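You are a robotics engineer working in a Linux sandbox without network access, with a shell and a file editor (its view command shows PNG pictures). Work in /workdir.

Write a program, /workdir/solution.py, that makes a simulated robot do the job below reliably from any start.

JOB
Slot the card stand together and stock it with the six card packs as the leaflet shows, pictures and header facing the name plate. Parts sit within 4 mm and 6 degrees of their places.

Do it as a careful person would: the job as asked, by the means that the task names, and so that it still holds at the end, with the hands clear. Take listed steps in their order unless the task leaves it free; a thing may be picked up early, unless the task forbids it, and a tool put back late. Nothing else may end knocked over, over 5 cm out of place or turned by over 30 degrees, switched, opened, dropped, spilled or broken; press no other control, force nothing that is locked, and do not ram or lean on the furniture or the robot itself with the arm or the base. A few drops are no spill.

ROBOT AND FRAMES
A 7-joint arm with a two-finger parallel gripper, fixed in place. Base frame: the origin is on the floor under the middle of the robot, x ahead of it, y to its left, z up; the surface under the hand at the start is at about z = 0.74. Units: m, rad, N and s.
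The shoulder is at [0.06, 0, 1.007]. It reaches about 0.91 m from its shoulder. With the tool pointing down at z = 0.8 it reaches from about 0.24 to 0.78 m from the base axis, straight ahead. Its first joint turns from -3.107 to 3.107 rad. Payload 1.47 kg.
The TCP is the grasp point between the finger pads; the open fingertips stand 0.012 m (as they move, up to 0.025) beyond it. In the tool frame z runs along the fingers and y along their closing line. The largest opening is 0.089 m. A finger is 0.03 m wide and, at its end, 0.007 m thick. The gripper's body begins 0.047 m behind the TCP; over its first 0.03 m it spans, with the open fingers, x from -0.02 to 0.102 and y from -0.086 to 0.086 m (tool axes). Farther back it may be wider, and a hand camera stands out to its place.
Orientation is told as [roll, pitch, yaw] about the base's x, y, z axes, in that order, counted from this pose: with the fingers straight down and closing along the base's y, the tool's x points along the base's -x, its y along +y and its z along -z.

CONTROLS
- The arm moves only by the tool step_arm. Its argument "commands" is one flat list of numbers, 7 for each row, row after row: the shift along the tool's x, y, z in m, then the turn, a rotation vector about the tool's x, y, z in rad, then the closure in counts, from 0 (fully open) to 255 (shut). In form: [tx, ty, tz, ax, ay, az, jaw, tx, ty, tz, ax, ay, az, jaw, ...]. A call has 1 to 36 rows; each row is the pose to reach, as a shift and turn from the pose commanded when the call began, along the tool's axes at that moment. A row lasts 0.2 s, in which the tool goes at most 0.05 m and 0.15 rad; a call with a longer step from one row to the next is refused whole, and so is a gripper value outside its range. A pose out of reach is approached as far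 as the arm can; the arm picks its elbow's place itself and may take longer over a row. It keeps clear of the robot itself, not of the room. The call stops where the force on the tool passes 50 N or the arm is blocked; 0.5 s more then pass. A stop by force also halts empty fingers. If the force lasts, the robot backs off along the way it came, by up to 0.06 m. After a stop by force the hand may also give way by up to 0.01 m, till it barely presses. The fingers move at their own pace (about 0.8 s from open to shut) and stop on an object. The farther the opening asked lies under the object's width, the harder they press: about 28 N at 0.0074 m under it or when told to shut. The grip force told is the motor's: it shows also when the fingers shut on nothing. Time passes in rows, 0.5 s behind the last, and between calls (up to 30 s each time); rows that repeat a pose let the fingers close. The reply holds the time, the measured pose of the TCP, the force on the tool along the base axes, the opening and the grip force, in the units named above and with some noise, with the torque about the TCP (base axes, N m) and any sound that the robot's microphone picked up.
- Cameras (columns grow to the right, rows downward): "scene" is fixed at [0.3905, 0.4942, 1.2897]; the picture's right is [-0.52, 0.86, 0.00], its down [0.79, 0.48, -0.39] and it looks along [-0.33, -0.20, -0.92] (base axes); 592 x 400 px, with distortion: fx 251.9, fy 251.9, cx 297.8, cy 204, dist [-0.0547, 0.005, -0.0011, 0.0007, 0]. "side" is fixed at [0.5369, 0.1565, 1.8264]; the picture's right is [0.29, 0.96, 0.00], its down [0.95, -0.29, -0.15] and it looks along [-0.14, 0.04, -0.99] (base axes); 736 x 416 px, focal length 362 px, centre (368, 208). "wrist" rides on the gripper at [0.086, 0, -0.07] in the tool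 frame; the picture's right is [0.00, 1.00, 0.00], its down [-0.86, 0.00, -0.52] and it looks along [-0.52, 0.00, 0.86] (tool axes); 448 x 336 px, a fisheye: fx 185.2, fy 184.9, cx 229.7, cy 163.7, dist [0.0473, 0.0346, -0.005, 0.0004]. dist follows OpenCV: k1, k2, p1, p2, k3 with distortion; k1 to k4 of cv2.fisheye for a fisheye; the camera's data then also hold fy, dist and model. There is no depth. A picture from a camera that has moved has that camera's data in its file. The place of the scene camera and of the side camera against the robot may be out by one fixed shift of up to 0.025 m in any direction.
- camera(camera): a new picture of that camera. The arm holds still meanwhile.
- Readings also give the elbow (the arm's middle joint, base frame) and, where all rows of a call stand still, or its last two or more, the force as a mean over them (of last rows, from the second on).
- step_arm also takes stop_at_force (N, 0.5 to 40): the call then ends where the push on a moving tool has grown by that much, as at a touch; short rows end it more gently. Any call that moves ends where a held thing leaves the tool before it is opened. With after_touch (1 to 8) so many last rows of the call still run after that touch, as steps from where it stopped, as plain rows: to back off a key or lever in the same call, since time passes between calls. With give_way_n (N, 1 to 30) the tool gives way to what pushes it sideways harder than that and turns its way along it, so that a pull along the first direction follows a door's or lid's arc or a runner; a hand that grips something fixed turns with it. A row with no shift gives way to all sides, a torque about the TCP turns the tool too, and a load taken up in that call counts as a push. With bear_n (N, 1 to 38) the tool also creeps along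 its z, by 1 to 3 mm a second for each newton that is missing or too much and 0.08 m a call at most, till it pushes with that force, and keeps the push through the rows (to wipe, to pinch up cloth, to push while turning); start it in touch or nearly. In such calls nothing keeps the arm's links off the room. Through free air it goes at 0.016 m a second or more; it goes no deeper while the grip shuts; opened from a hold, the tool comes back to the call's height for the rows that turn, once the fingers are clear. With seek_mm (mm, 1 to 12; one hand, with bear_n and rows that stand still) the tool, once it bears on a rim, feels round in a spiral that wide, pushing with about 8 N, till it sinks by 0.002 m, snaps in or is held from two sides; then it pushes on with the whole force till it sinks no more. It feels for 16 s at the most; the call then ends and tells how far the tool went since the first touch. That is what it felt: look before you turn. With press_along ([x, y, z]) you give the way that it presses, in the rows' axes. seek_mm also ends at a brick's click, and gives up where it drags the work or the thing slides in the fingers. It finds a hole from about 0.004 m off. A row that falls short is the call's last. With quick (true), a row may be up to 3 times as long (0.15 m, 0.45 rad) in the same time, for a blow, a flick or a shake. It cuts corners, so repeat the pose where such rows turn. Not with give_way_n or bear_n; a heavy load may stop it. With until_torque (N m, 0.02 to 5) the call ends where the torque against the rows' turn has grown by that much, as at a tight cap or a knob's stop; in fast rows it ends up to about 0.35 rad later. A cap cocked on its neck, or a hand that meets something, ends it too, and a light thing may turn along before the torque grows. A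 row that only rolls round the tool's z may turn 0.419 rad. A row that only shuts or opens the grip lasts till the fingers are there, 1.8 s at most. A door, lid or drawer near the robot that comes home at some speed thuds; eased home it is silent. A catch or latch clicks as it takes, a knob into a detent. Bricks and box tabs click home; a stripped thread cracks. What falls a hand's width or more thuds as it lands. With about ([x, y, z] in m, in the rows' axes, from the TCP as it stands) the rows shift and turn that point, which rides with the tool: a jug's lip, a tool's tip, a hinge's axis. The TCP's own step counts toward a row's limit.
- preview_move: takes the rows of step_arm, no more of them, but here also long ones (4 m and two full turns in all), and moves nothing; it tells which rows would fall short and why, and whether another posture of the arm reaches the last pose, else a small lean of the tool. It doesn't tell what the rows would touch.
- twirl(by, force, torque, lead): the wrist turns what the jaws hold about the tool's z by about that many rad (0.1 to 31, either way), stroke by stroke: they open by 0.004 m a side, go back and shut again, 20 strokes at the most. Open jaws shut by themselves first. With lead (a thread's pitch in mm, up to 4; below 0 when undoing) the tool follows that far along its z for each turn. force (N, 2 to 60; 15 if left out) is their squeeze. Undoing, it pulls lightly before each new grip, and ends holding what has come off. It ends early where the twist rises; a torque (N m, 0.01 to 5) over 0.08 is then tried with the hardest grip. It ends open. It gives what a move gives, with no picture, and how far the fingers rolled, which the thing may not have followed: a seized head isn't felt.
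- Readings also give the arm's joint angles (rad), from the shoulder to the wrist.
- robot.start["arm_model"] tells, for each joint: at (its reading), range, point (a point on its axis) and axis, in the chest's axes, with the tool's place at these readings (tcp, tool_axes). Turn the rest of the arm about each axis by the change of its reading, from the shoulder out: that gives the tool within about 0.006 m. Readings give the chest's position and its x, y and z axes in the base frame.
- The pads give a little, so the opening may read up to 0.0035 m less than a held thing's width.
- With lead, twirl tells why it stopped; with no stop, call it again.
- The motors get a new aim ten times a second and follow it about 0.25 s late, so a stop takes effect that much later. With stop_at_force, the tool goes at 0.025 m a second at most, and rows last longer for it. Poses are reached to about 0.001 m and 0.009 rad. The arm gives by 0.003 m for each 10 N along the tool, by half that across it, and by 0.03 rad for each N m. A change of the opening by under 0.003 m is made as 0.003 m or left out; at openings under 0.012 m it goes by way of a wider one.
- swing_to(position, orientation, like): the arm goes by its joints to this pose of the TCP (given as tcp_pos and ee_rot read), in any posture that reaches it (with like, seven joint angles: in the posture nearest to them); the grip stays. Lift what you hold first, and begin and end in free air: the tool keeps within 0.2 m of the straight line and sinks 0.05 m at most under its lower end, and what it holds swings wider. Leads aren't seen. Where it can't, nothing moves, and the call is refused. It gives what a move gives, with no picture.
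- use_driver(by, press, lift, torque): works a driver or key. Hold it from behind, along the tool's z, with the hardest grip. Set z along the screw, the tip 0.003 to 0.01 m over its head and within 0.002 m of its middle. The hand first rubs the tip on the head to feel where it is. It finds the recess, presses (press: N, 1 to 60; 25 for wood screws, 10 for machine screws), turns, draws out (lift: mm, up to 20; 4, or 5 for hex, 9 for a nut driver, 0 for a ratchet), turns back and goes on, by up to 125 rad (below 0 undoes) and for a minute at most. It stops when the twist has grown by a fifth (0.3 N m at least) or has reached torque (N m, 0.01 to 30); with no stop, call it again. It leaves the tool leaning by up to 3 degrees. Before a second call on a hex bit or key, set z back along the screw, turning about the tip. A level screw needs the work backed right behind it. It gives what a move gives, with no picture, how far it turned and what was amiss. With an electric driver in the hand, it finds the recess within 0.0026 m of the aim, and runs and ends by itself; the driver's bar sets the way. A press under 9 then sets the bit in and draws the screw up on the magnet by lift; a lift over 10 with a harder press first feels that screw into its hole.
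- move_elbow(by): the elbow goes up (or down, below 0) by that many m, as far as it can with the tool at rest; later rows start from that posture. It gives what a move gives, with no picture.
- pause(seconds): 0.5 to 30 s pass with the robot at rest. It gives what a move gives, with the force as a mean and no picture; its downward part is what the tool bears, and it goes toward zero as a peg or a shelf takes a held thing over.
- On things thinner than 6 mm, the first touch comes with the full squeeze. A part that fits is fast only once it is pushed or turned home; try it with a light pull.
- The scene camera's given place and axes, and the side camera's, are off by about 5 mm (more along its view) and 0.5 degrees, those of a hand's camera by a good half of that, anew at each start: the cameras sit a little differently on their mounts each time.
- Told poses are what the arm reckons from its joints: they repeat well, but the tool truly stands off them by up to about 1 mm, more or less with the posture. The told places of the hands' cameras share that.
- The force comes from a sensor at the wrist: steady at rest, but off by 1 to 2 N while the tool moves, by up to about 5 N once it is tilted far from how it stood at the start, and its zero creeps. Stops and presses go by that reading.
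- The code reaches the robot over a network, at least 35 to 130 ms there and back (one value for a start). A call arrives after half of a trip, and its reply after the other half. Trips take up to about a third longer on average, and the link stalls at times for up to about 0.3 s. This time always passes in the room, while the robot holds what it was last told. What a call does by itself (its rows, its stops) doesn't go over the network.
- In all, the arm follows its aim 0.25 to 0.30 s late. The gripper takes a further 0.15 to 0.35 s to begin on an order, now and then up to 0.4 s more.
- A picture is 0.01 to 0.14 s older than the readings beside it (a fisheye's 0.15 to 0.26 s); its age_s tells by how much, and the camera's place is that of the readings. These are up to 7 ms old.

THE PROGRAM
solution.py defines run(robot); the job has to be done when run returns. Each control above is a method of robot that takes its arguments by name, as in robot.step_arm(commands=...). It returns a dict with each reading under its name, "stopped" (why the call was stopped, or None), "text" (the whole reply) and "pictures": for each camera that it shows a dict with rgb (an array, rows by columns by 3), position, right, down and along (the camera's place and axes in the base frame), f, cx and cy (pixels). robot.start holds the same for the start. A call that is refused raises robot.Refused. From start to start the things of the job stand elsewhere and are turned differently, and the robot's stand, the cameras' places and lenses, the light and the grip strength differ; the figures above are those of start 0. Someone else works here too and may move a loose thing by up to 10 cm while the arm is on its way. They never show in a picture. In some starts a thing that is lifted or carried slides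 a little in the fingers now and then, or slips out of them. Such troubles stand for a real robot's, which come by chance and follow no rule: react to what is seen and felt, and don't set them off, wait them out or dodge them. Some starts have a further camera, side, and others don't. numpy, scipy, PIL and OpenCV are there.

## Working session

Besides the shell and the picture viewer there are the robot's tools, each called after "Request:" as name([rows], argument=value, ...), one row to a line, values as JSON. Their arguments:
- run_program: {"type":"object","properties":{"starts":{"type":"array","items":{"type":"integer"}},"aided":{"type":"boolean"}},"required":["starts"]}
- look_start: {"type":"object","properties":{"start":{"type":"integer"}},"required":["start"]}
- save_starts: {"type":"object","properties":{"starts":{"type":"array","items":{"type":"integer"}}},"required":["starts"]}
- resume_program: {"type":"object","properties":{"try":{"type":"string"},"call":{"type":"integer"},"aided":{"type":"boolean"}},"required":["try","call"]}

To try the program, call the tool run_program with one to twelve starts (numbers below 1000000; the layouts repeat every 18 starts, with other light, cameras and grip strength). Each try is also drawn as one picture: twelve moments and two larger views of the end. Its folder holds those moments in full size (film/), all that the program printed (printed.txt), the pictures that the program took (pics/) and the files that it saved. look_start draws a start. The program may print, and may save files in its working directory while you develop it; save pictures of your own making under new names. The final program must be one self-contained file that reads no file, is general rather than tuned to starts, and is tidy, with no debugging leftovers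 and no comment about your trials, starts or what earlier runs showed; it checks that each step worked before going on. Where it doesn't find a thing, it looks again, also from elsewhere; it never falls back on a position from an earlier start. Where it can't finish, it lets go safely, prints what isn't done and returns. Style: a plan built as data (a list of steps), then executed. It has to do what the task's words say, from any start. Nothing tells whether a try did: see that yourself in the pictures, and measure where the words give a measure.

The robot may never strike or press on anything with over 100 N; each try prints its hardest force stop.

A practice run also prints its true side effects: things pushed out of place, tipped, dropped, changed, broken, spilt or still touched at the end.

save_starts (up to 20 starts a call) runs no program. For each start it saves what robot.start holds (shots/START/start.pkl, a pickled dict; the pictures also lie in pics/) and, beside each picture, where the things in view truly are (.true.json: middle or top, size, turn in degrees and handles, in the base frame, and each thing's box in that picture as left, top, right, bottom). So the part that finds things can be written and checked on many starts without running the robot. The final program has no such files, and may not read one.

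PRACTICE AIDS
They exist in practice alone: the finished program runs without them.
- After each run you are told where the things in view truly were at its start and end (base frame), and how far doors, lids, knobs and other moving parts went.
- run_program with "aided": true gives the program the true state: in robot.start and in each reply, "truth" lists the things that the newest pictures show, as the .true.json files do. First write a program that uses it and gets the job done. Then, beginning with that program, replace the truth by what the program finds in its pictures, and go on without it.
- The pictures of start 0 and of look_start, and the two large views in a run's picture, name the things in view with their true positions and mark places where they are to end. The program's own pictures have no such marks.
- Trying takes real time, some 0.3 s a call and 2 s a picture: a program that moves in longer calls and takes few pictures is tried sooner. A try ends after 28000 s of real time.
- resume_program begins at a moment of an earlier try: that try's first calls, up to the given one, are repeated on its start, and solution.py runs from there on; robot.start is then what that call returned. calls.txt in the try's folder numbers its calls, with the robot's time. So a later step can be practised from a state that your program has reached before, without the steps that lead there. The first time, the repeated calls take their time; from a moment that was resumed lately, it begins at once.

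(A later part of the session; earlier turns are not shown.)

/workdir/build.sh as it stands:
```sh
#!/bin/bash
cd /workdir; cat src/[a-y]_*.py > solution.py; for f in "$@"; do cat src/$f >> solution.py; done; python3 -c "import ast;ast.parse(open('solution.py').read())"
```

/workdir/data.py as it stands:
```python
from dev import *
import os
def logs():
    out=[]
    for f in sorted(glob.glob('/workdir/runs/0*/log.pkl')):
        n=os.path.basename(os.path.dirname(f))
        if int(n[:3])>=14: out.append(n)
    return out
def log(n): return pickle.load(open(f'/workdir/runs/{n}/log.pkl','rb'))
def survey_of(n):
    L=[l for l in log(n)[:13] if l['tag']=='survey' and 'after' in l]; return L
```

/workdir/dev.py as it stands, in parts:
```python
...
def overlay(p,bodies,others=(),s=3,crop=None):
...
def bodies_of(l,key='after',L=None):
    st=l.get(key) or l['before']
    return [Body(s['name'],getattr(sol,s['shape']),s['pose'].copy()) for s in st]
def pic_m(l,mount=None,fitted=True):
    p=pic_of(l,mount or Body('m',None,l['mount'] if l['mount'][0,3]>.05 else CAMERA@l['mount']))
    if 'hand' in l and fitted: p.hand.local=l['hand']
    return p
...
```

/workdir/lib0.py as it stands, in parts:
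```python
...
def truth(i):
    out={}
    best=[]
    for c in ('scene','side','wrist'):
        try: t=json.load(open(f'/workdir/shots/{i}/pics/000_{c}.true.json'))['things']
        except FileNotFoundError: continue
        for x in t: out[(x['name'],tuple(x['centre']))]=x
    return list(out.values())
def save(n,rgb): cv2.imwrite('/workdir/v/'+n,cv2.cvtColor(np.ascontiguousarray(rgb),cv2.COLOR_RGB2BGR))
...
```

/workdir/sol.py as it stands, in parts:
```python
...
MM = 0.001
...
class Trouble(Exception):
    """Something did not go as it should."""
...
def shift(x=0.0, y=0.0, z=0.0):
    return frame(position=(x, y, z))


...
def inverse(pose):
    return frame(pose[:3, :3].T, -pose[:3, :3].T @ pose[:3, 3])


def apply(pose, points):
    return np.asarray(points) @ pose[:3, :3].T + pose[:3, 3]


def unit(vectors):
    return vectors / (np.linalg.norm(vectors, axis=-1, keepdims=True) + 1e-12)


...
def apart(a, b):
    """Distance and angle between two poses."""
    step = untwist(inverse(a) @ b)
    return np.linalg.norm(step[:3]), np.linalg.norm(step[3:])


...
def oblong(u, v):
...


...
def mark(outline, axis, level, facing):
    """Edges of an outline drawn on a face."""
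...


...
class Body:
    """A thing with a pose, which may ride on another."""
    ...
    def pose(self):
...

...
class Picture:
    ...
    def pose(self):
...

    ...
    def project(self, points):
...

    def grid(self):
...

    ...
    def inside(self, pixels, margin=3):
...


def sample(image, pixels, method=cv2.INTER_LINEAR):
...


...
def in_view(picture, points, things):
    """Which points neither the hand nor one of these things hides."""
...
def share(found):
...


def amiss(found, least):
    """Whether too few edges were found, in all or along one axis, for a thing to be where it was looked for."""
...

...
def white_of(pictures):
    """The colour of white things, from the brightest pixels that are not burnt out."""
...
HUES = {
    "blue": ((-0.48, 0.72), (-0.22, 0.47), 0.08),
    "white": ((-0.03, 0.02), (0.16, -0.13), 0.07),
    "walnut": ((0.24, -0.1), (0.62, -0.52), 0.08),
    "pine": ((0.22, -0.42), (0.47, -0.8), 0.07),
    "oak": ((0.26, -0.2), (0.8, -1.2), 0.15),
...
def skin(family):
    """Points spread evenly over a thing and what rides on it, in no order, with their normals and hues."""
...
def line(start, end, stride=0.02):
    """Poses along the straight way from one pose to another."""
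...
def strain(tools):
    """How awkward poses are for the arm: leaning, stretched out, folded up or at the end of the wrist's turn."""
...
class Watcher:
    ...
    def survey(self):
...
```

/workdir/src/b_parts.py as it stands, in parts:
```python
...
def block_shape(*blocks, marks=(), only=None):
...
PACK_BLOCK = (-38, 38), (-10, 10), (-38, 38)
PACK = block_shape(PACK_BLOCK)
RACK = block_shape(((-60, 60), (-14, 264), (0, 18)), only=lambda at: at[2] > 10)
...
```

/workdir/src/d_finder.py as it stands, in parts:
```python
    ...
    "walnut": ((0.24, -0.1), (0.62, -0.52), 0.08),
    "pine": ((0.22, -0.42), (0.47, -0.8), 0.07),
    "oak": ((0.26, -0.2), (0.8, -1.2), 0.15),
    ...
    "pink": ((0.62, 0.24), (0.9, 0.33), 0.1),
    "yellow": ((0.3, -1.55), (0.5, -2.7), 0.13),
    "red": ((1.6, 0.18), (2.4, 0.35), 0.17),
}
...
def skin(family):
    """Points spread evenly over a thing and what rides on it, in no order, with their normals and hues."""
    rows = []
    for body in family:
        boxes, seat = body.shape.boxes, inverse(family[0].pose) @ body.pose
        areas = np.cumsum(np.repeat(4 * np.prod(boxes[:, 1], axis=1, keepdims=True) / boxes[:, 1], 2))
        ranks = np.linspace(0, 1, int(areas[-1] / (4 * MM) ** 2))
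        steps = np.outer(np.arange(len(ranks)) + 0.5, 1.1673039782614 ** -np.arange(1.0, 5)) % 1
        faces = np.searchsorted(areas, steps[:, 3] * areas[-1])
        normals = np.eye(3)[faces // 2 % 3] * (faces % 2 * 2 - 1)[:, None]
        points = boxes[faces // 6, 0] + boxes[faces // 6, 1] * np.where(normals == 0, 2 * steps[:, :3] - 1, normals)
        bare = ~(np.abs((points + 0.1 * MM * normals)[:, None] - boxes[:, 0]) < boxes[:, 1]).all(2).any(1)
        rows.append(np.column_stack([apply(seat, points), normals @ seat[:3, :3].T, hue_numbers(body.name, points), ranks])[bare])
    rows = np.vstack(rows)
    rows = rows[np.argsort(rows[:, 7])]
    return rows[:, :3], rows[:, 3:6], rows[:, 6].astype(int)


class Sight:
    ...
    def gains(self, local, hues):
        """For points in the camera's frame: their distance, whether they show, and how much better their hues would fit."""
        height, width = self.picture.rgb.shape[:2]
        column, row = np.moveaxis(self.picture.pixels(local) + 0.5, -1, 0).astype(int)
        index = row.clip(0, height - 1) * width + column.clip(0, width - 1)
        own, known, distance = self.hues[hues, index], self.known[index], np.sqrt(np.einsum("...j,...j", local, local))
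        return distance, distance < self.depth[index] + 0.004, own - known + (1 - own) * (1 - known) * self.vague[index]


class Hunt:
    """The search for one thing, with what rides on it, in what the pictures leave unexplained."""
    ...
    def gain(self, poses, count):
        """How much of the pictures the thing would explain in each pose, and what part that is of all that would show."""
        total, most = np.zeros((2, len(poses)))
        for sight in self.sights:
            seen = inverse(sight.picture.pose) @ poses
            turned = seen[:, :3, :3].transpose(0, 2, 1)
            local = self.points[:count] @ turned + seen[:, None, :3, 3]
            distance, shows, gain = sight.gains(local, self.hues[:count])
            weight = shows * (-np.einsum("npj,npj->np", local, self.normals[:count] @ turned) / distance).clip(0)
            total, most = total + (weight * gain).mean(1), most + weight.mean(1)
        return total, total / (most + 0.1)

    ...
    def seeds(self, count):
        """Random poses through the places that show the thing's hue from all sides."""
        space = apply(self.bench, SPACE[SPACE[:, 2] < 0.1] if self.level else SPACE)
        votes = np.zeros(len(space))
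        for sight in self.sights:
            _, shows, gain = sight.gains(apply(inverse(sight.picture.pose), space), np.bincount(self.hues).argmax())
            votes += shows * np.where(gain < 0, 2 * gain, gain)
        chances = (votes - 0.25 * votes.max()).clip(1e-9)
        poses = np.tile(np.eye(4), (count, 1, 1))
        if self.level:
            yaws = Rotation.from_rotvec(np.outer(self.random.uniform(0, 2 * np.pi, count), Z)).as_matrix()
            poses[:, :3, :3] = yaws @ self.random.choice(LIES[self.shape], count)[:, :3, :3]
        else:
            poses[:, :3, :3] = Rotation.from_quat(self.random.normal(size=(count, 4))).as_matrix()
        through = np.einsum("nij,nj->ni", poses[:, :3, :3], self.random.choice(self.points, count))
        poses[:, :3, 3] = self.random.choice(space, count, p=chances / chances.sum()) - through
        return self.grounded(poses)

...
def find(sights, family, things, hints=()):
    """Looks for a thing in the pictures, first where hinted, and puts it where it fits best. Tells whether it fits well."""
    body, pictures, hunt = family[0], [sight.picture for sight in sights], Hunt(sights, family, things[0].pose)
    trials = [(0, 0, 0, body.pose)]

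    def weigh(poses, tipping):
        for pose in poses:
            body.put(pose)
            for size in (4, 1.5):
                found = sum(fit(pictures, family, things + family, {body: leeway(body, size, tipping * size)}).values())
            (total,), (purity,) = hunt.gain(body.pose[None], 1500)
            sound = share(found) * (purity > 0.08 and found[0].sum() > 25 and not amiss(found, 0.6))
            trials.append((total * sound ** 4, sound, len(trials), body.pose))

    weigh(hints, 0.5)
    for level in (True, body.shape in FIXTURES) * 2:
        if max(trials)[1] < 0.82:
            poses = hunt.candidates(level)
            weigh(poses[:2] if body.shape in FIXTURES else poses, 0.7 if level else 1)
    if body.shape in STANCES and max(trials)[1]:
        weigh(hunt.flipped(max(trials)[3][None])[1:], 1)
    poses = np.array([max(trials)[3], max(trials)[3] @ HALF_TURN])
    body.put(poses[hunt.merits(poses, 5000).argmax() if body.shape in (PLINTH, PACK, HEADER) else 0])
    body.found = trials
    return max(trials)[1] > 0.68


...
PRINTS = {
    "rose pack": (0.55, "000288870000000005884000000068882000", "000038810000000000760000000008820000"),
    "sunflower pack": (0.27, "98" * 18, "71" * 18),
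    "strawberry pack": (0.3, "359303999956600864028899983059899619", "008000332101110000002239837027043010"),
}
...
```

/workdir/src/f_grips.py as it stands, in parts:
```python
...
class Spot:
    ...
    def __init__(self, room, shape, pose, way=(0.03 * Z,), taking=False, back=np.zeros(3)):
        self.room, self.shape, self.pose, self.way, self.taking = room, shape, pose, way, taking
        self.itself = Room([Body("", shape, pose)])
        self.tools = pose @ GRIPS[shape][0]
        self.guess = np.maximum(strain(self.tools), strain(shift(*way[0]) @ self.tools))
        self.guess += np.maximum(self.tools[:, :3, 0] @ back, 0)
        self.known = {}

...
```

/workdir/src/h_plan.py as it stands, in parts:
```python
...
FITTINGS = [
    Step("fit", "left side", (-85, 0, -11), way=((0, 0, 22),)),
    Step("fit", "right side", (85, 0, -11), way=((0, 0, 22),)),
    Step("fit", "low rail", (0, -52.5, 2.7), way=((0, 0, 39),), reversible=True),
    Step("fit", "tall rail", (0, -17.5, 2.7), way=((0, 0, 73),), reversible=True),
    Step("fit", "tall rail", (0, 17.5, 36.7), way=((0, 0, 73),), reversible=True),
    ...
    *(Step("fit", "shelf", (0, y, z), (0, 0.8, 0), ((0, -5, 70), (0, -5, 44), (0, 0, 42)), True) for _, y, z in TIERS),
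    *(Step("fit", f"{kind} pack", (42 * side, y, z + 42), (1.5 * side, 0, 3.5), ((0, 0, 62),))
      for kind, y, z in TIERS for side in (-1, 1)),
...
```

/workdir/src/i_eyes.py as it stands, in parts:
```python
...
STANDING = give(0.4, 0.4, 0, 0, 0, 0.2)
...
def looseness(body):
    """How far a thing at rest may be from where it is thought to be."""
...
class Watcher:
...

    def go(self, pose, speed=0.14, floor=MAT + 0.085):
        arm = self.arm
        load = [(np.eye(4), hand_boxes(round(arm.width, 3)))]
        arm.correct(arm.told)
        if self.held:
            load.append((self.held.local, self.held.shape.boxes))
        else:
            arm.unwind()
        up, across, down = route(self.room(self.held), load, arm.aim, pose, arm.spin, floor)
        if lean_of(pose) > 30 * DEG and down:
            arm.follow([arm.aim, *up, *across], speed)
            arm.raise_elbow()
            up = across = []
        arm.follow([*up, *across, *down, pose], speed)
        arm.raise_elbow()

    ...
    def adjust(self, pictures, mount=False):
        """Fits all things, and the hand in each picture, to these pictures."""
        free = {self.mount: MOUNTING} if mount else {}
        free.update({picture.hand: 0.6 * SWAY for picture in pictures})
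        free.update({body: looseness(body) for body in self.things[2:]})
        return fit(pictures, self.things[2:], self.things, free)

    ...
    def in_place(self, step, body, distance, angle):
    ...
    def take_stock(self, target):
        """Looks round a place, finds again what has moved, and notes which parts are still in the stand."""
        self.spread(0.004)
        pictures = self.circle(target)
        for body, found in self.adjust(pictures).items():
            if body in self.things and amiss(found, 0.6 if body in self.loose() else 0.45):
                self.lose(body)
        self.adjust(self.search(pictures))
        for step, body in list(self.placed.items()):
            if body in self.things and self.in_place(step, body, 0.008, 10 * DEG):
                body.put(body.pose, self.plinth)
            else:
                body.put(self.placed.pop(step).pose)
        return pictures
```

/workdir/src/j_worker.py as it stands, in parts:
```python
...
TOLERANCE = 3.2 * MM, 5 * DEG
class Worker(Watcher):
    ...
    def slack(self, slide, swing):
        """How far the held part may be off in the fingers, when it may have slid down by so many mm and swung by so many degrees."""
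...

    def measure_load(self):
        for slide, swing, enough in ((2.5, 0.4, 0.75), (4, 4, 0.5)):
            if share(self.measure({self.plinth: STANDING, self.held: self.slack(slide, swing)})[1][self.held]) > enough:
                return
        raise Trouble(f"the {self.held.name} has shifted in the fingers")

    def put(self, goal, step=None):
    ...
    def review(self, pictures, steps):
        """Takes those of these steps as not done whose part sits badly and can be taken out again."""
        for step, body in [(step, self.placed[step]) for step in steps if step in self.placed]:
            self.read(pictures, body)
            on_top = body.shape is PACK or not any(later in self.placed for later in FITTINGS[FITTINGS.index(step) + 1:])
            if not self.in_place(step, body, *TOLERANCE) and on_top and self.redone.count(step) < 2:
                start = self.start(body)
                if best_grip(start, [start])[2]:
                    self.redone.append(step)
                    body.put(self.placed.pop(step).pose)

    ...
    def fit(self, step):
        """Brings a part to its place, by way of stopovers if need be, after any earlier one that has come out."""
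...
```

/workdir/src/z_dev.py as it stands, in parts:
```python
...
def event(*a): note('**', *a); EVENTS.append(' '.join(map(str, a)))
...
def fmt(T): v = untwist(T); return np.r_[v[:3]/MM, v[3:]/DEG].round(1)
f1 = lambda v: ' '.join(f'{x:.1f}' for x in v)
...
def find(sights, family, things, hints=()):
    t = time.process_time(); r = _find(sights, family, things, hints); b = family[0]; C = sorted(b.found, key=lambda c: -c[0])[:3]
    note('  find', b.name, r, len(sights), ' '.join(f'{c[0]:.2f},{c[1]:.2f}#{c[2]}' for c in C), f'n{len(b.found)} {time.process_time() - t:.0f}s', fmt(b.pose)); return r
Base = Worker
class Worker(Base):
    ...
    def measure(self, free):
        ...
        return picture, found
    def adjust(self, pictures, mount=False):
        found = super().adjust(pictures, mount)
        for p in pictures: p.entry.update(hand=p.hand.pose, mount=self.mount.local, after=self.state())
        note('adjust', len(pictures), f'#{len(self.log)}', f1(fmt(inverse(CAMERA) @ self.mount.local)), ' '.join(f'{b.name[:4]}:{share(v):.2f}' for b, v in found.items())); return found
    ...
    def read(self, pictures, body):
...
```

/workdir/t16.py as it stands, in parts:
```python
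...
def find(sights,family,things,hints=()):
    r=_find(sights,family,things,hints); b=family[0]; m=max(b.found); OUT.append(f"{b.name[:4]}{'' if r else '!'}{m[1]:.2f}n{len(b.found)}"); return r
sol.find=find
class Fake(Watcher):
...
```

View /workdir/v/s.png

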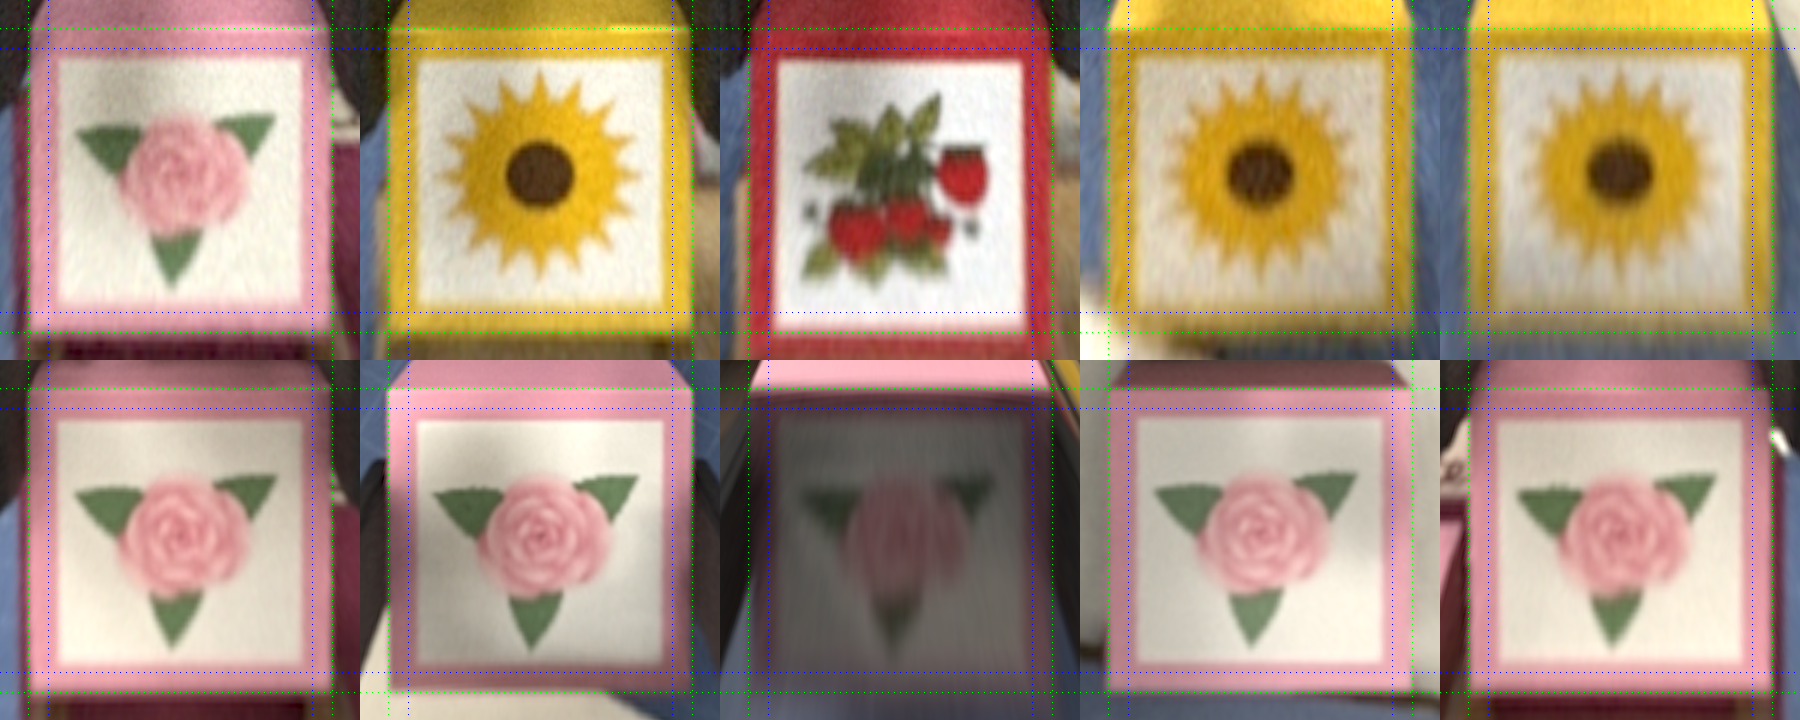

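```bash
cd /workdir && python3 - <<'E'
import re
def sub(f,a,b,n=1):
    s=open('src/'+f).read(); assert s.count(a)>=1,(f,a); open('src/'+f,'w').write(s.replace(a,b) if n==0 else s.replace(a,b,n))
sub('b_parts.py','PACK = block_shape(PACK_BLOCK)','PACK = block_shape(PACK_BLOCK, marks=mark(oblong((-30.5, 30.5), (-30.5, 30.5)), 1, -10, -1))')
sub('h_plan.py','(42 * side, y, z + 42), (1.5 * side, 0, 3.5)','(42 * side, y, z + 43), (1.5 * side, 0, 2.5)')
sub('f_grips.py','''        self.guess = np.maximum(strain(self.tools), strain(shift(*way[0]) @ self.tools))
''','''        self.guess = np.max([strain(tools) for tools in (self.tools, shift(*way[0]) @ self.tools, self.tools @ shift(z=-0.045))], axis=0)
''')
sub('j_worker.py','''        for slide, swing, enough in ((2.5, 0.4, 0.75), (4, 4, 0.5)):
            if share(self.measure({self.plinth: STANDING, self.held: self.slack(slide, swing)})[1][self.held]) > enough:
                return
        raise Trouble(f"the {self.held.name} has shifted in the fingers")
''','''        """Measures the held part against the stand. It is taken to have swung only if that fits the picture clearly better."""
        body = self.held
        picture, found = self.measure({self.plinth: STANDING, body: self.slack(2, 0.4)})
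        steady, seat = share(found[body]), body.local
        swung = share(fit([picture], [body], self.things, {body: self.slack(4, 4)})[body])
        if swung < max(steady + 0.15, 0.7):
            body.local = seat
            if amiss(found[body], 0.4):
                raise Trouble(f"the {body.name} has shifted in the fingers")
''')
sub('j_worker.py','''            on_top = body.shape is PACK or not any(later in self.placed for later in FITTINGS[FITTINGS.index(step) + 1:])
            if not self.in_place(step, body, *TOLERANCE) and on_top and self.redone.count(step) < 2:''','''            if not self.in_place(step, body, *TOLERANCE) and body in self.movable() and self.redone.count(step) < 2:''')
sub('i_eyes.py','''    def go(self, pose''','''    def movable(self):
        """The things that may move by themselves: not the bench, nor the parts that later ones have built in."""
        built_in = [body for body in list(self.placed.values())[:-1] if body.shape is not PACK]
        return [body for body in self.things[2:] if body not in built_in]

    def go(self, pose''')
sub('i_eyes.py','free.update({body: looseness(body) for body in self.things[2:]})','free.update({body: looseness(body) for body in self.movable()})')
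sub('i_eyes.py','if body in self.things and amiss(found,','if body in self.movable() and amiss(found,')
sub('d_finder.py','trials.append((total * sound ** 4, sound, len(trials), body.pose))','trials.append((total * sound ** 4, sound, len(trials), body.pose, purity))')
sub('d_finder.py','trials = [(0, 0, 0, body.pose)]','trials = [(0, 0, 0, body.pose, 0)]')
sub('z_dev.py',"f'{c[0]:.2f},{c[1]:.2f}#{c[2]}'","f'{c[0]:.2f},{c[1]:.2f},p{c[4]:.2f}#{c[2]}'")
sub('z_dev.py','''    def adjust(self''','''    def measure_load(self):
        super().measure_load(); d = fmt(inverse(self.locals[self.held]) @ self.held.local); e = inverse(self.pic.hand.pose) @ self.pic.entry['after'][self.pic.entry['index']]['pose']
        if apart(e, self.held.local)[0] > 1e-6: event('swung', self.held.name, f1(d))
    def adjust(self''')
s=open('t16.py').read().replace("{m[1]:.2f}n","{m[1]:.2f}p{m[4]:.2f}n"); open('t16.py','w').write(s)
E
python3 t16.py 019_start10 019_start16 & python3 t16.py 019_start2 014_start11; wait
```

```text
019_start2 rack0.96p0.68n3 plin0.98p0.77n3 stra0.93p0.63n7 stra0.93p0.27n7 sunf0.98p0.59n7 sunf0.93p0.45n7 rose0.98p0.69n7 rose0.94p0.73n7 shel0.99p0.62n7 shel0.98p0.65n7 shel0.98p0.72n7 missing 0 [] 41s
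014_start11 rack0.92p0.67n3 plin0.97p0.77n3 stra0.91p0.69n7 stra0.87p0.22n7 sunf0.88p0.62n7 sunf0.80p0.62n25 rose0.89p0.53n7 rose0.91p0.43n7 shel0.96p0.65n7 shel0.96p0.65n7 shel0.96p0.60n7 missing 0 ['strawberry pack:73/180'] 48s
019_start10 rack0.87p0.67n3 plin0.99p0.75n2 stra0.89p0.58n7 stra0.86p0.56n7 sunf0.95p0.68n7 sunf0.88p0.63n7 rose0.90p0.70n7 rose0.88p0.67n7 shel0.95p0.66n7 shel0.97p0.59n7 shel0.97p0.62n7 missing 0 ['strawberry pack:1/14'] 41s
019_start16 rack0.89p0.67n3 plin0.99p0.80n3 stra0.96p0.72n7 stra0.95p0.63n7 sunf0.93p0.62n7 sunf0.79p0.36n25 rose0.94p0.39n7 rose0.95p0.51n7 shel0.97p0.64n7 shel0.98p0.69n7 shel0.97p0.69n7 missing 0 ['strawberry pack:2/180', 'rose pack:0/180'] 49s
```

```bash
cd /workdir && cat > t26.py <<'E'
from t16 import *
import t16
t16.OUT=[]
n=sys.argv[1]; w=Fake(survey_of(n)); w.survey()
for b in w.things:
    if b.shape is PACK: print(b.name, fmt(b.pose), [(round(c[0],2),round(c[1],2),round(c[4],2)) for c in sorted(b.found,key=lambda c:-c[0])[:5]])
for x in truth(int(n.split('start')[1])%18):
    if 'pack' in x['name']: print(x['name'],x['centre'],x['yaw'],x['tilt'])
save('s.png',grid([overlay(p,[b for b in w.things if b.shape is PACK],w.things[2:],s=2,crop=(20,0,440,290)) for p in w.P[1:5]],2))
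E
python3 t26.py 014_start11
```

```text
strawberry pack [636.38  39.95 783.95  -0.13  -0.17 -41.32] [(np.float64(0.43), np.float64(0.91), np.float64(0.69)), (np.float64(0.43), np.float64(0.91), np.float64(0.69)), (0, 0, 0), (np.float64(0.0), np.float64(0.0), np.float64(0.49)), (np.float64(0.0), np.float64(0.0), np.float64(0.42))]
strawberry pack [699.71  74.73 784.2  149.   100.63   0.01] [(np.float64(0.17), np.float64(0.87), np.float64(0.22)), (np.float64(0.09), np.float64(0.72), np.float64(0.26)), (np.float64(0.09), np.float64(0.72), np.float64(0.26)), (0, 0, 0), (np.float64(0.0), np.float64(0.0), np.float64(0.25))]
sunflower pack [771.69  22.86 783.84   0.1   -0.14 -41.34] [(np.float64(0.46), np.float64(0.88), np.float64(0.62)), (np.float64(0.45), np.float64(0.87), np.float64(0.62)), (np.float64(0.25), np.float64(0.8), np.float64(0.62)), (0, 0, 0), (np.float64(0.0), np.float64(0.0), np.float64(0.56))]
sunflower pack [591.    -6.72 784.03   0.05  -0.16 -48.56] [(np.float64(0.25), np.float64(0.8), np.float64(0.62)), (np.float64(0.25), np.float64(0.8), np.float64(0.6)), (np.float64(0.25), np.float64(0.8), np.float64(0.62)), (0, 0, 0), (np.float64(0.0), np.float64(0.0), np.float64(0.13))]
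rose pack [813.05 -63.76 783.86  -0.08  -0.03 -65.12] [(np.float64(0.38), np.float64(0.89), np.float64(0.53)), (np.float64(0.38), np.float64(0.9), np.float64(0.43)), (0, 0, 0), (np.float64(0.0), np.float64(0.0), np.float64(0.22)), (np.float64(0.0), np.float64(0.0), np.float64(0.19))]
rose pack [ 699.77   74.73  784.03    0.07   -0.06 -111.87] [(np.float64(0.39), np.float64(0.91), np.float64(0.43)), (np.float64(0.38), np.float64(0.9), np.float64(0.43)), (0, 0, 0), (np.float64(0.0), np.float64(0.0), np.float64(0.23)), (np.float64(0.0), np.float64(0.0), np.float64(0.28))]
strawberry card pack [0.636, 0.04, 0.784] -41.0 0
strawberry card pack [0.634, -0.113, 0.784] -38.0 0
sunflower card pack [0.771, 0.023, 0.784] -41.0 0
sunflower card pack [0.591, -0.006, 0.784] -48.0 0
rose card pack [0.699, 0.075, 0.784] -112.0 0
rose card pack [0.813, -0.064, 0.784] -65.0 0
```

View /workdir/v/s.png

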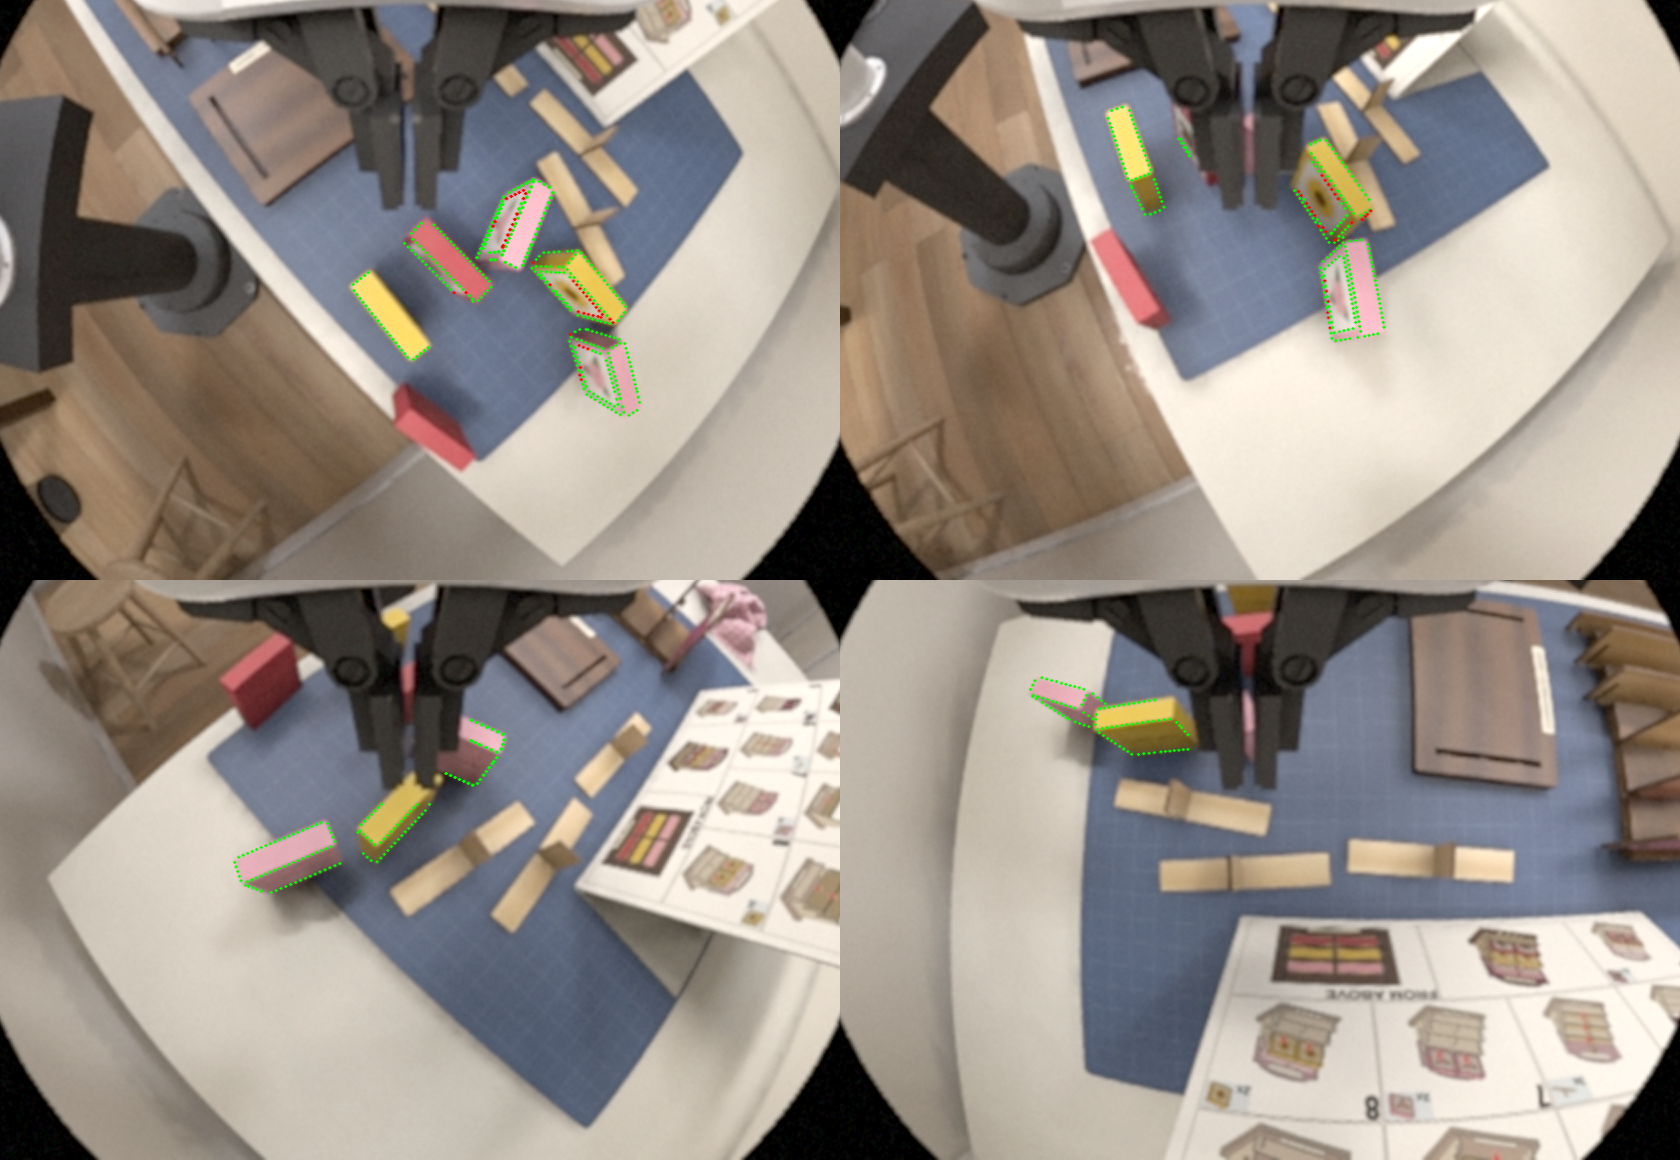

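```bash
cd /workdir && cat > ed.py <<'E'
def sub(f,a,b,n=1):
    s=open('/workdir/src/'+f).read(); assert s.count(a)>=1,(f,a); open('/workdir/src/'+f,'w').write(s.replace(a,b) if n==0 else s.replace(a,b,n))
E
python3 - <<'E'
from ed import sub
sub('b_parts.py','''1, -10, -1))
''','''1, -10, -1))
FRONT = PACK.normals[..., 1] < -0.5
PACK.across[FRONT] = 7.5 * MM * unit(PACK.across[FRONT])
''')
E
cat > t27.py <<'E'
from t16 import *
import t16
t16.OUT=[]
n=sys.argv[1]; w=Fake(survey_of(n)); w.survey()
print(t16.OUT)
for b in w.things:
    if sys.argv[2] in b.name:
        print(b.name, fmt(b.pose))
        for c in b.found[1:13]: print('   ',round(c[0],2),round(c[1],2),round(c[4],2),fmt(c[3]))
E
python3 t27.py 014_start11 straw
```

```text
['rack0.92p0.67n3', 'plin0.97p0.77n3', 'stra0.98p0.70n7', 'stra0.96p0.22n7', 'sunf0.97p0.62n7', 'sunf0.91p0.61n7', 'rose0.97p0.43n7', 'rose0.95p0.52n7', 'shel0.96p0.65n7', 'shel0.96p0.65n7', 'shel0.96p0.60n7']
strawberry pack [636.46  39.96 783.97  -0.19  -0.14 -41.5 ]
    0.57 0.98 0.7 [636.78  39.31 783.77  -0.5   -0.43 -41.48]
    0.57 0.98 0.7 [636.78  39.3  783.79  -0.53  -0.42 -41.48]
    0.0 0.0 0.44 [ 641.61   49.9   784.56 -173.84   28.87    0.15]
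    0.0 0.0 0.42 [ 658.35   49.47  786.15 -177.18    1.19    3.24]
    0.0 0.0 0.25 [712.31  49.29 758.62 -46.06 -97.16 103.56]
    0.0 0.0 0.32 [ 678.92   27.83  759.09  -33.1   105.72 -105.77]
strawberry pack [699.96  74.63 784.01 149.09 100.74   0.1 ]
    0.14 0.8 0.26 [ 635.03 -113.73  784.11 -169.44   59.19   -0.56]
    0.0 0.0 0.27 [ 711.54   48.78  758.42  -45.68   93.18 -102.05]
    0.25 0.96 0.22 [ 700.39   74.26  784.4     0.01   -0.83 -112.38]
    0.14 0.8 0.26 [ 635.03 -113.65  784.09 -169.31   59.2    -0.53]
    0.0 0.0 0.2 [ 716.06   49.07  752.2   -19.05  114.48 -117.89]
    0.0 0.0 0.08 [623.48 -75.1  785.24  -0.39   0.46 102.31]
```

```bash
cd /workdir && cat > t28.py <<'E'
from data import *
# hue scatter of packs on true poses
S=800; im=np.full((S,S,3),255,np.uint8)
def px(c): return np.c_[(c[:,0]+.2)*S/3.4,(1.2-c[:,1])*S/3.4].astype(int)
cols={'rose':(255,0,255),'stra':(255,0,0),'sunf':(200,200,0),'shel':(0,160,0)}
acc={k:[] for k in cols}
for n in logs():
    L=survey_of(n); P=[pic_m(l) for l in L]; white=white_of(P[:7]); B=bodies_of(L[-1])
    if n=='014_start11': pass
    for p in P[1:]:
        light=np.log(cv2.GaussianBlur(p.rgb,(0,0),.8)/white+.004); ch=light[...,::2]-light[...,1:2]
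        for b in B:
            if b.name[:4] not in cols: continue
            pts,nr,hu=skin([b]); m=(hu==np.bincount(hu).argmax())
            if b.shape is PACK: m&=(nr[:,1]>-.5)&(np.abs(pts[:,0])<33)&((np.abs(pts[:,2])<33)|(np.abs(pts[:,1])<5))
            else: m&=(nr[:,2]>.5)&(np.abs(pts[:,1])<.008)&(np.abs(pts[:,0])>.01)&(np.abs(pts[:,0])<.075)
            pts=pts[m][:60]; nr=nr[m][:60]; W=apply(b.pose,pts); N=nr@b.pose[:3,:3].T
            ok=((unit(p.pose[:3,3]-W)*N).sum(1)>.3)&p.inside(p.project(W))&in_view(p,W,[o for o in B if o is not b])
            if ok.sum(): acc[b.name[:4]].append(sample(ch,p.project(W[ok])[None])[0])
for k,v in acc.items():
    v=np.vstack(v); q=px(v); q=q[((q>=0)&(q<S)).all(1)]; im[q[:,1],q[:,0]]=cols[k]
for k,(a,b,w) in HUES.items():
    q=px(np.array([a,b])); cv2.line(im,tuple(q[0].tolist()),tuple(q[1].tolist()),(0,0,0),1); cv2.putText(im,k,tuple(q[1].tolist()),0,.5,(0,0,0))
for v in np.arange(0,3.1,.5): cv2.putText(im,f'{v}',tuple(px(np.array([[v,1.1]]))[0].tolist()),0,.4,(0,0,0)); cv2.putText(im,f'{1-v}',tuple(px(np.array([[-.2,1-v]]))[0].tolist()),0,.4,(0,0,0))
save('s.png',im)
E
python3 t28.py
```

```text
(no output)
```

View /workdir/v/s.png

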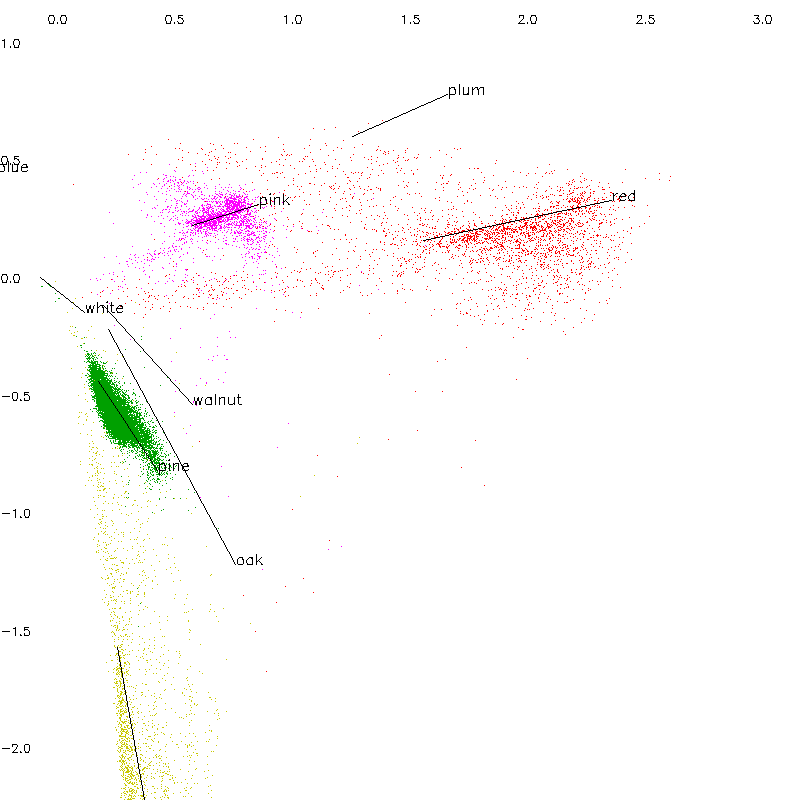

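```bash
cd /workdir && python3 - <<'E'
from ed import sub
sub('d_finder.py','"pine": ((0.22, -0.42), (0.47, -0.8), 0.07)','"pine": ((0.19, -0.44), (0.43, -0.8), 0.075)')
sub('d_finder.py','"yellow": ((0.3, -1.55), (0.5, -2.7), 0.13)','"yellow": ((0.27, -1.35), (0.44, -2.7), 0.14)')
sub('d_finder.py','"red": ((1.6, 0.18), (2.4, 0.35), 0.17)','"red": ((1.6, 0.15), (2.3, 0.22), 0.25)')
sub('d_finder.py','''    rows = rows[np.argsort(rows[:, 7])]
''','''    rows = rows[np.argsort(rows[:, 7])]
    rows = rows[rows[:, 6] < len(HUES)]
''')
sub('d_finder.py','''    trials = [(0, 0, 0, body.pose, 0)]
''','''    rivals = [Hunt(sights, [Body(name, PACK, body.pose)], hunt.bench) for name in PRINTS if body.shape is PACK]
    trials = [(0, 0, 0, body.pose, 0)]
''')
sub('d_finder.py','''            sound = share(found) * (purity > 0.08 and''','''            purity *= all(rival.gain(body.pose[None], 1500)[0] < total + 0.01 for rival in rivals)
            sound = share(found) * (purity > 0.08 and''')
E
python3 -c "import dev"; (python3 t16.py 014_start11 015_start0 015_start2 015_start4 015_start8 017_start0 017_start1 017_start7 > /tmp/a) & python3 t16.py 017_start10 017_start14 017_start16 018_start10 018_start7 019_start2 019_start16 019_start7; wait; cat /tmp/a
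```

```text
017_start10 rack0.85p0.66n3 plin0.97p0.74n3 stra0.91p0.61n7 stra0.93p0.58n6 sunf0.96p0.65n7 sunf0.94p0.57n7 rose0.96p0.68n7 rose0.96p0.67n7 shel0.95p0.55n7 shel0.96p0.51n7 shel0.96p0.54n7 missing 0 ['strawberry pack:0/14'] 40s
017_start14 rack0.95p0.67n3 plin1.00p0.77n2 stra0.93p0.74n7 stra0.98p0.70n7 sunf0.97p0.60n7 sunf0.98p0.42n7 rose0.98p0.80n7 rose0.98p0.72n6 shel0.97p0.56n7 shel0.98p0.48n7 shel0.98p0.49n7 missing 0 [] 43s
017_start16 rack0.91p0.68n3 plin0.94p0.81n3 stra0.98p0.79n7 stra0.93p0.62n7 sunf0.98p0.45n7 sunf0.87p0.35n7 rose0.97p0.28n7 rose0.94p0.51n7 shel0.97p0.63n7 shel0.98p0.67n7 shel0.97p0.61n7 missing 0 ['strawberry pack:1/180', 'rose pack:0/180'] 41s
018_start10 rack0.88p0.67n3 plin0.96p0.70n3 stra0.89p0.61n7 stra0.87p0.59n7 sunf0.94p0.64n7 sunf0.95p0.63n7 rose0.94p0.65n7 rose0.94p0.70n7 shel0.97p0.47n7 shel0.95p0.47n7 shel0.95p0.49n7 missing 0 ['strawberry pack:1/14'] 47s
018_start7 rack0.95p0.66n3 plin0.99p0.75n3 stra0.97p0.63n7 stra0.97p0.72n7 sunf0.92p0.80n7 sunf0.99p0.52n7 rose0.99p0.76n7 rose0.99p0.36n7 shel0.98p0.56n7 shel0.96p0.59n7 shel0.96p0.56n7 missing 0 ['strawberry pack:3/1', 'shelf:3/0'] 39s
019_start2 rack0.96p0.68n3 plin0.98p0.77n3 stra0.91p0.63n7 stra0.97p0.15n7 sunf0.99p0.53n7 sunf0.91p0.53n5 rose0.99p0.68n7 rose0.97p0.71n6 shel0.98p0.55n7 shel0.98p0.54n7 shel0.98p0.65n7 missing 0 [] 41s
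019_start16 rack0.89p0.67n3 plin0.99p0.80n3 stra0.96p0.79n7 stra0.96p0.61n7 sunf0.97p0.56n7 sunf0.88p0.31n7 rose0.96p0.50n7 rose0.97p0.32n7 shel0.98p0.61n7 shel0.97p0.66n7 shel0.97p0.59n7 missing 0 ['strawberry pack:2/180', 'rose pack:0/180'] 41s
019_start7 rack0.96p0.66n3 plin0.99p0.75n3 stra0.97p0.73n7 stra0.93p0.64n7 sunf0.91p0.80n7 sunf0.99p0.52n7 rose0.99p0.76n7 rose0.99p0.38n7 shel0.99p0.55n7 shel0.97p0.59n7 shel0.96p0.56n7 missing 0 ['strawberry pack:3/1', 'shelf:3/0'] 37s
014_start11 rack0.92p0.67n3 plin0.97p0.77n3 stra0.98p0.72n7 stra0.85p0.50n7 sunf0.97p0.60n7 sunf0.89p0.52n7 rose0.96p0.51n7 rose0.96p0.50n4 shel0.97p0.51n7 shel0.95p0.54n7 shel0.96p0.51n7 missing 0 [] 41s
015_start0 rack0.96p0.67n3 plin0.98p0.78n3 stra0.96p0.73n7 stra0.96p0.59n7 sunf0.93p0.59n7 sunf0.97p0.51n7 rose0.99p0.64n7 rose0.97p0.23n7 shel0.98p0.58n7 shel0.96p0.68n7 shel0.98p0.52n7 missing 0 [] 41s
015_start2 rack0.95p0.68n3 plin0.99p0.76n3 stra0.94p0.62n7 stra0.97p0.18n7 sunf0.99p0.61n6 sunf0.94p0.53n7 rose0.99p0.67n7 rose0.97p0.71n7 shel0.98p0.60n7 shel0.98p0.53n7 shel0.98p0.49n7 missing 0 [] 42s
015_start4 rack0.95p0.67n3 plin1.00p0.73n3 stra0.98p0.71n7 stra0.96p0.49n7 sunf0.97p0.64n7 sunf0.92p0.57n7 rose0.96p0.65n7 rose0.97p0.42n7 shel0.97p0.52n7 shel0.97p0.47n7 shel0.95p0.59n7 missing 0 [] 47s
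015_start8 rack0.90p0.66n3 plin0.97p0.70n3 stra0.94p0.78n7 stra0.94p0.65n5 sunf0.97p0.74n7 sunf0.90p0.54n7 rose0.97p0.74n7 rose0.96p0.67n7 shel0.97p0.53n7 shel0.96p0.61n7 shel0.96p0.59n7 missing 0 ['strawberry pack:1/178'] 38s
017_start0 rack0.93p0.68n3 plin0.98p0.73n2 stra0.97p0.73n7 stra0.97p0.59n7 sunf0.93p0.57n7 sunf0.96p0.49n7 rose0.98p0.64n7 rose0.92p0.35n7 shel0.97p0.61n7 shel0.98p0.48n7 shel0.98p0.41n7 missing 0 [] 42s
017_start1 rack0.92p0.69n3 plin0.92p0.73n3 stra0.96p0.66n7 stra0.99p0.70n7 sunf0.98p0.73n7 sunf0.99p0.43n7 rose0.96p0.74n5 rose0.99p0.64n6 shel0.98p0.48n7 shel0.99p0.45n7 shel0.97p0.39n7 missing 0 [] 38s
017_start7 rack0.94p0.66n3 plin0.99p0.74n3 stra0.97p0.74n6 stra0.98p0.65n7 sunf0.92p0.83n7 sunf0.99p0.49n7 rose0.99p0.76n7 rose0.98p0.33n7 shel0.98p0.52n7 shel0.97p0.54n7 shel0.98p0.56n7 missing 0 ['strawberry pack:3/1', 'shelf:3/0'] 38s
```

```bash
cd /workdir && python3 - <<'E'
from ed import sub
sub('d_finder.py','"pine": ((0.19, -0.44), (0.43, -0.8), 0.075)','"pine": ((0.21, -0.42), (0.47, -0.8), 0.08)')
sub('d_finder.py','''        """For points in the camera's frame: their distance, whether they show, and how much better their hues would fit."""''','''        """For points in the camera's frame: their distance, whether they show, how much better than
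        the known things their hues fit, and how much of a difference there is to tell."""''')
sub('d_finder.py','''        return distance, distance < self.depth[index] + 0.004, own - known + (1 - own) * (1 - known) * self.vague[index]''','''        gain = own - known + (1 - own) * (1 - known) * self.vague[index]
        return distance, distance < self.depth[index] + 0.004, gain, 1 - own * known''')
sub('d_finder.py','distance, shows, gain = sight.gains(local','distance, shows, gain, telling = sight.gains(local')
sub('d_finder.py','most + weight.mean(1)','most + (weight * telling).mean(1)')
sub('d_finder.py','_, shows, gain = sight.gains(','_, shows, gain, _ = sight.gains(')
E
python3 -c "import dev"; (python3 t16.py 014_start11 015_start0 015_start4 015_start8 > /tmp/a) & python3 t16.py 017_start14 019_start2 019_start16 019_start7; wait; cat /tmp/a; ./build.sh z_dev.py
```

```text
017_start14 rack0.95p0.67n3 plin1.00p0.77n2 stra0.93p0.74n7 stra0.98p0.71n6 sunf0.98p0.60n7 sunf0.97p0.46n7 rose0.98p0.80n7 rose0.98p0.72n4 shel0.98p0.66n7 shel0.98p0.69n7 shel0.98p0.64n7 missing 0 [] 44s
019_start2 rack0.96p0.69n3 plin0.98p0.77n3 stra0.91p0.62n7 stra0.96p0.18n7 sunf0.98p0.59n4 sunf0.91p0.54n7 rose0.99p0.68n6 rose0.97p0.71n7 shel0.98p0.65n7 shel0.98p0.69n7 shel0.98p0.74n7 missing 0 [] 44s
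019_start16 rack0.89p0.68n3 plin0.99p0.80n3 stra0.96p0.79n7 stra0.97p0.61n7 sunf0.98p0.56n7 sunf0.89p0.31n7 rose0.96p0.54n7 rose0.98p0.37n7 shel0.97p0.68n7 shel0.97p0.73n7 shel0.97p0.71n7 missing 0 ['strawberry pack:2/180', 'rose pack:0/180'] 44s
019_start7 rack0.95p0.67n3 plin0.99p0.75n3 stra0.98p0.72n7 stra0.93p0.64n7 sunf0.91p0.80n7 sunf0.99p0.55n7 rose0.99p0.76n7 rose0.99p0.39n7 shel0.99p0.59n7 shel0.97p0.67n7 shel0.96p0.61n7 missing 0 ['strawberry pack:3/1', 'shelf:3/0'] 38s
014_start11 rack0.92p0.67n3 plin0.97p0.77n3 stra0.97p0.72n7 stra0.85p0.51n7 sunf0.97p0.60n4 sunf0.89p0.53n7 rose0.96p0.60n7 rose0.96p0.51n6 shel0.97p0.67n7 shel0.96p0.67n7 shel0.96p0.64n7 missing 0 [] 44s
015_start0 rack0.96p0.68n3 plin0.98p0.78n3 stra0.96p0.73n7 stra0.96p0.59n7 sunf0.93p0.58n7 sunf0.97p0.53n7 rose0.98p0.64n7 rose0.92p0.31n7 shel0.98p0.69n7 shel0.98p0.70n7 shel0.96p0.75n7 missing 0 [] 42s
015_start4 rack0.95p0.67n3 plin1.00p0.73n3 stra0.98p0.71n7 stra0.96p0.49n7 sunf0.97p0.64n7 sunf0.92p0.58n7 rose0.98p0.61n7 rose0.97p0.44n7 shel0.97p0.68n7 shel0.97p0.64n7 shel0.95p0.71n7 missing 0 [] 43s
015_start8 rack0.90p0.66n3 plin0.97p0.70n3 stra0.94p0.79n7 stra0.94p0.66n7 sunf0.97p0.75n7 sunf0.90p0.54n7 rose0.97p0.74n7 rose0.96p0.67n7 shel0.97p0.67n7 shel0.96p0.69n7 shel0.97p0.66n7 missing 0 ['strawberry pack:1/178'] 39s
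```

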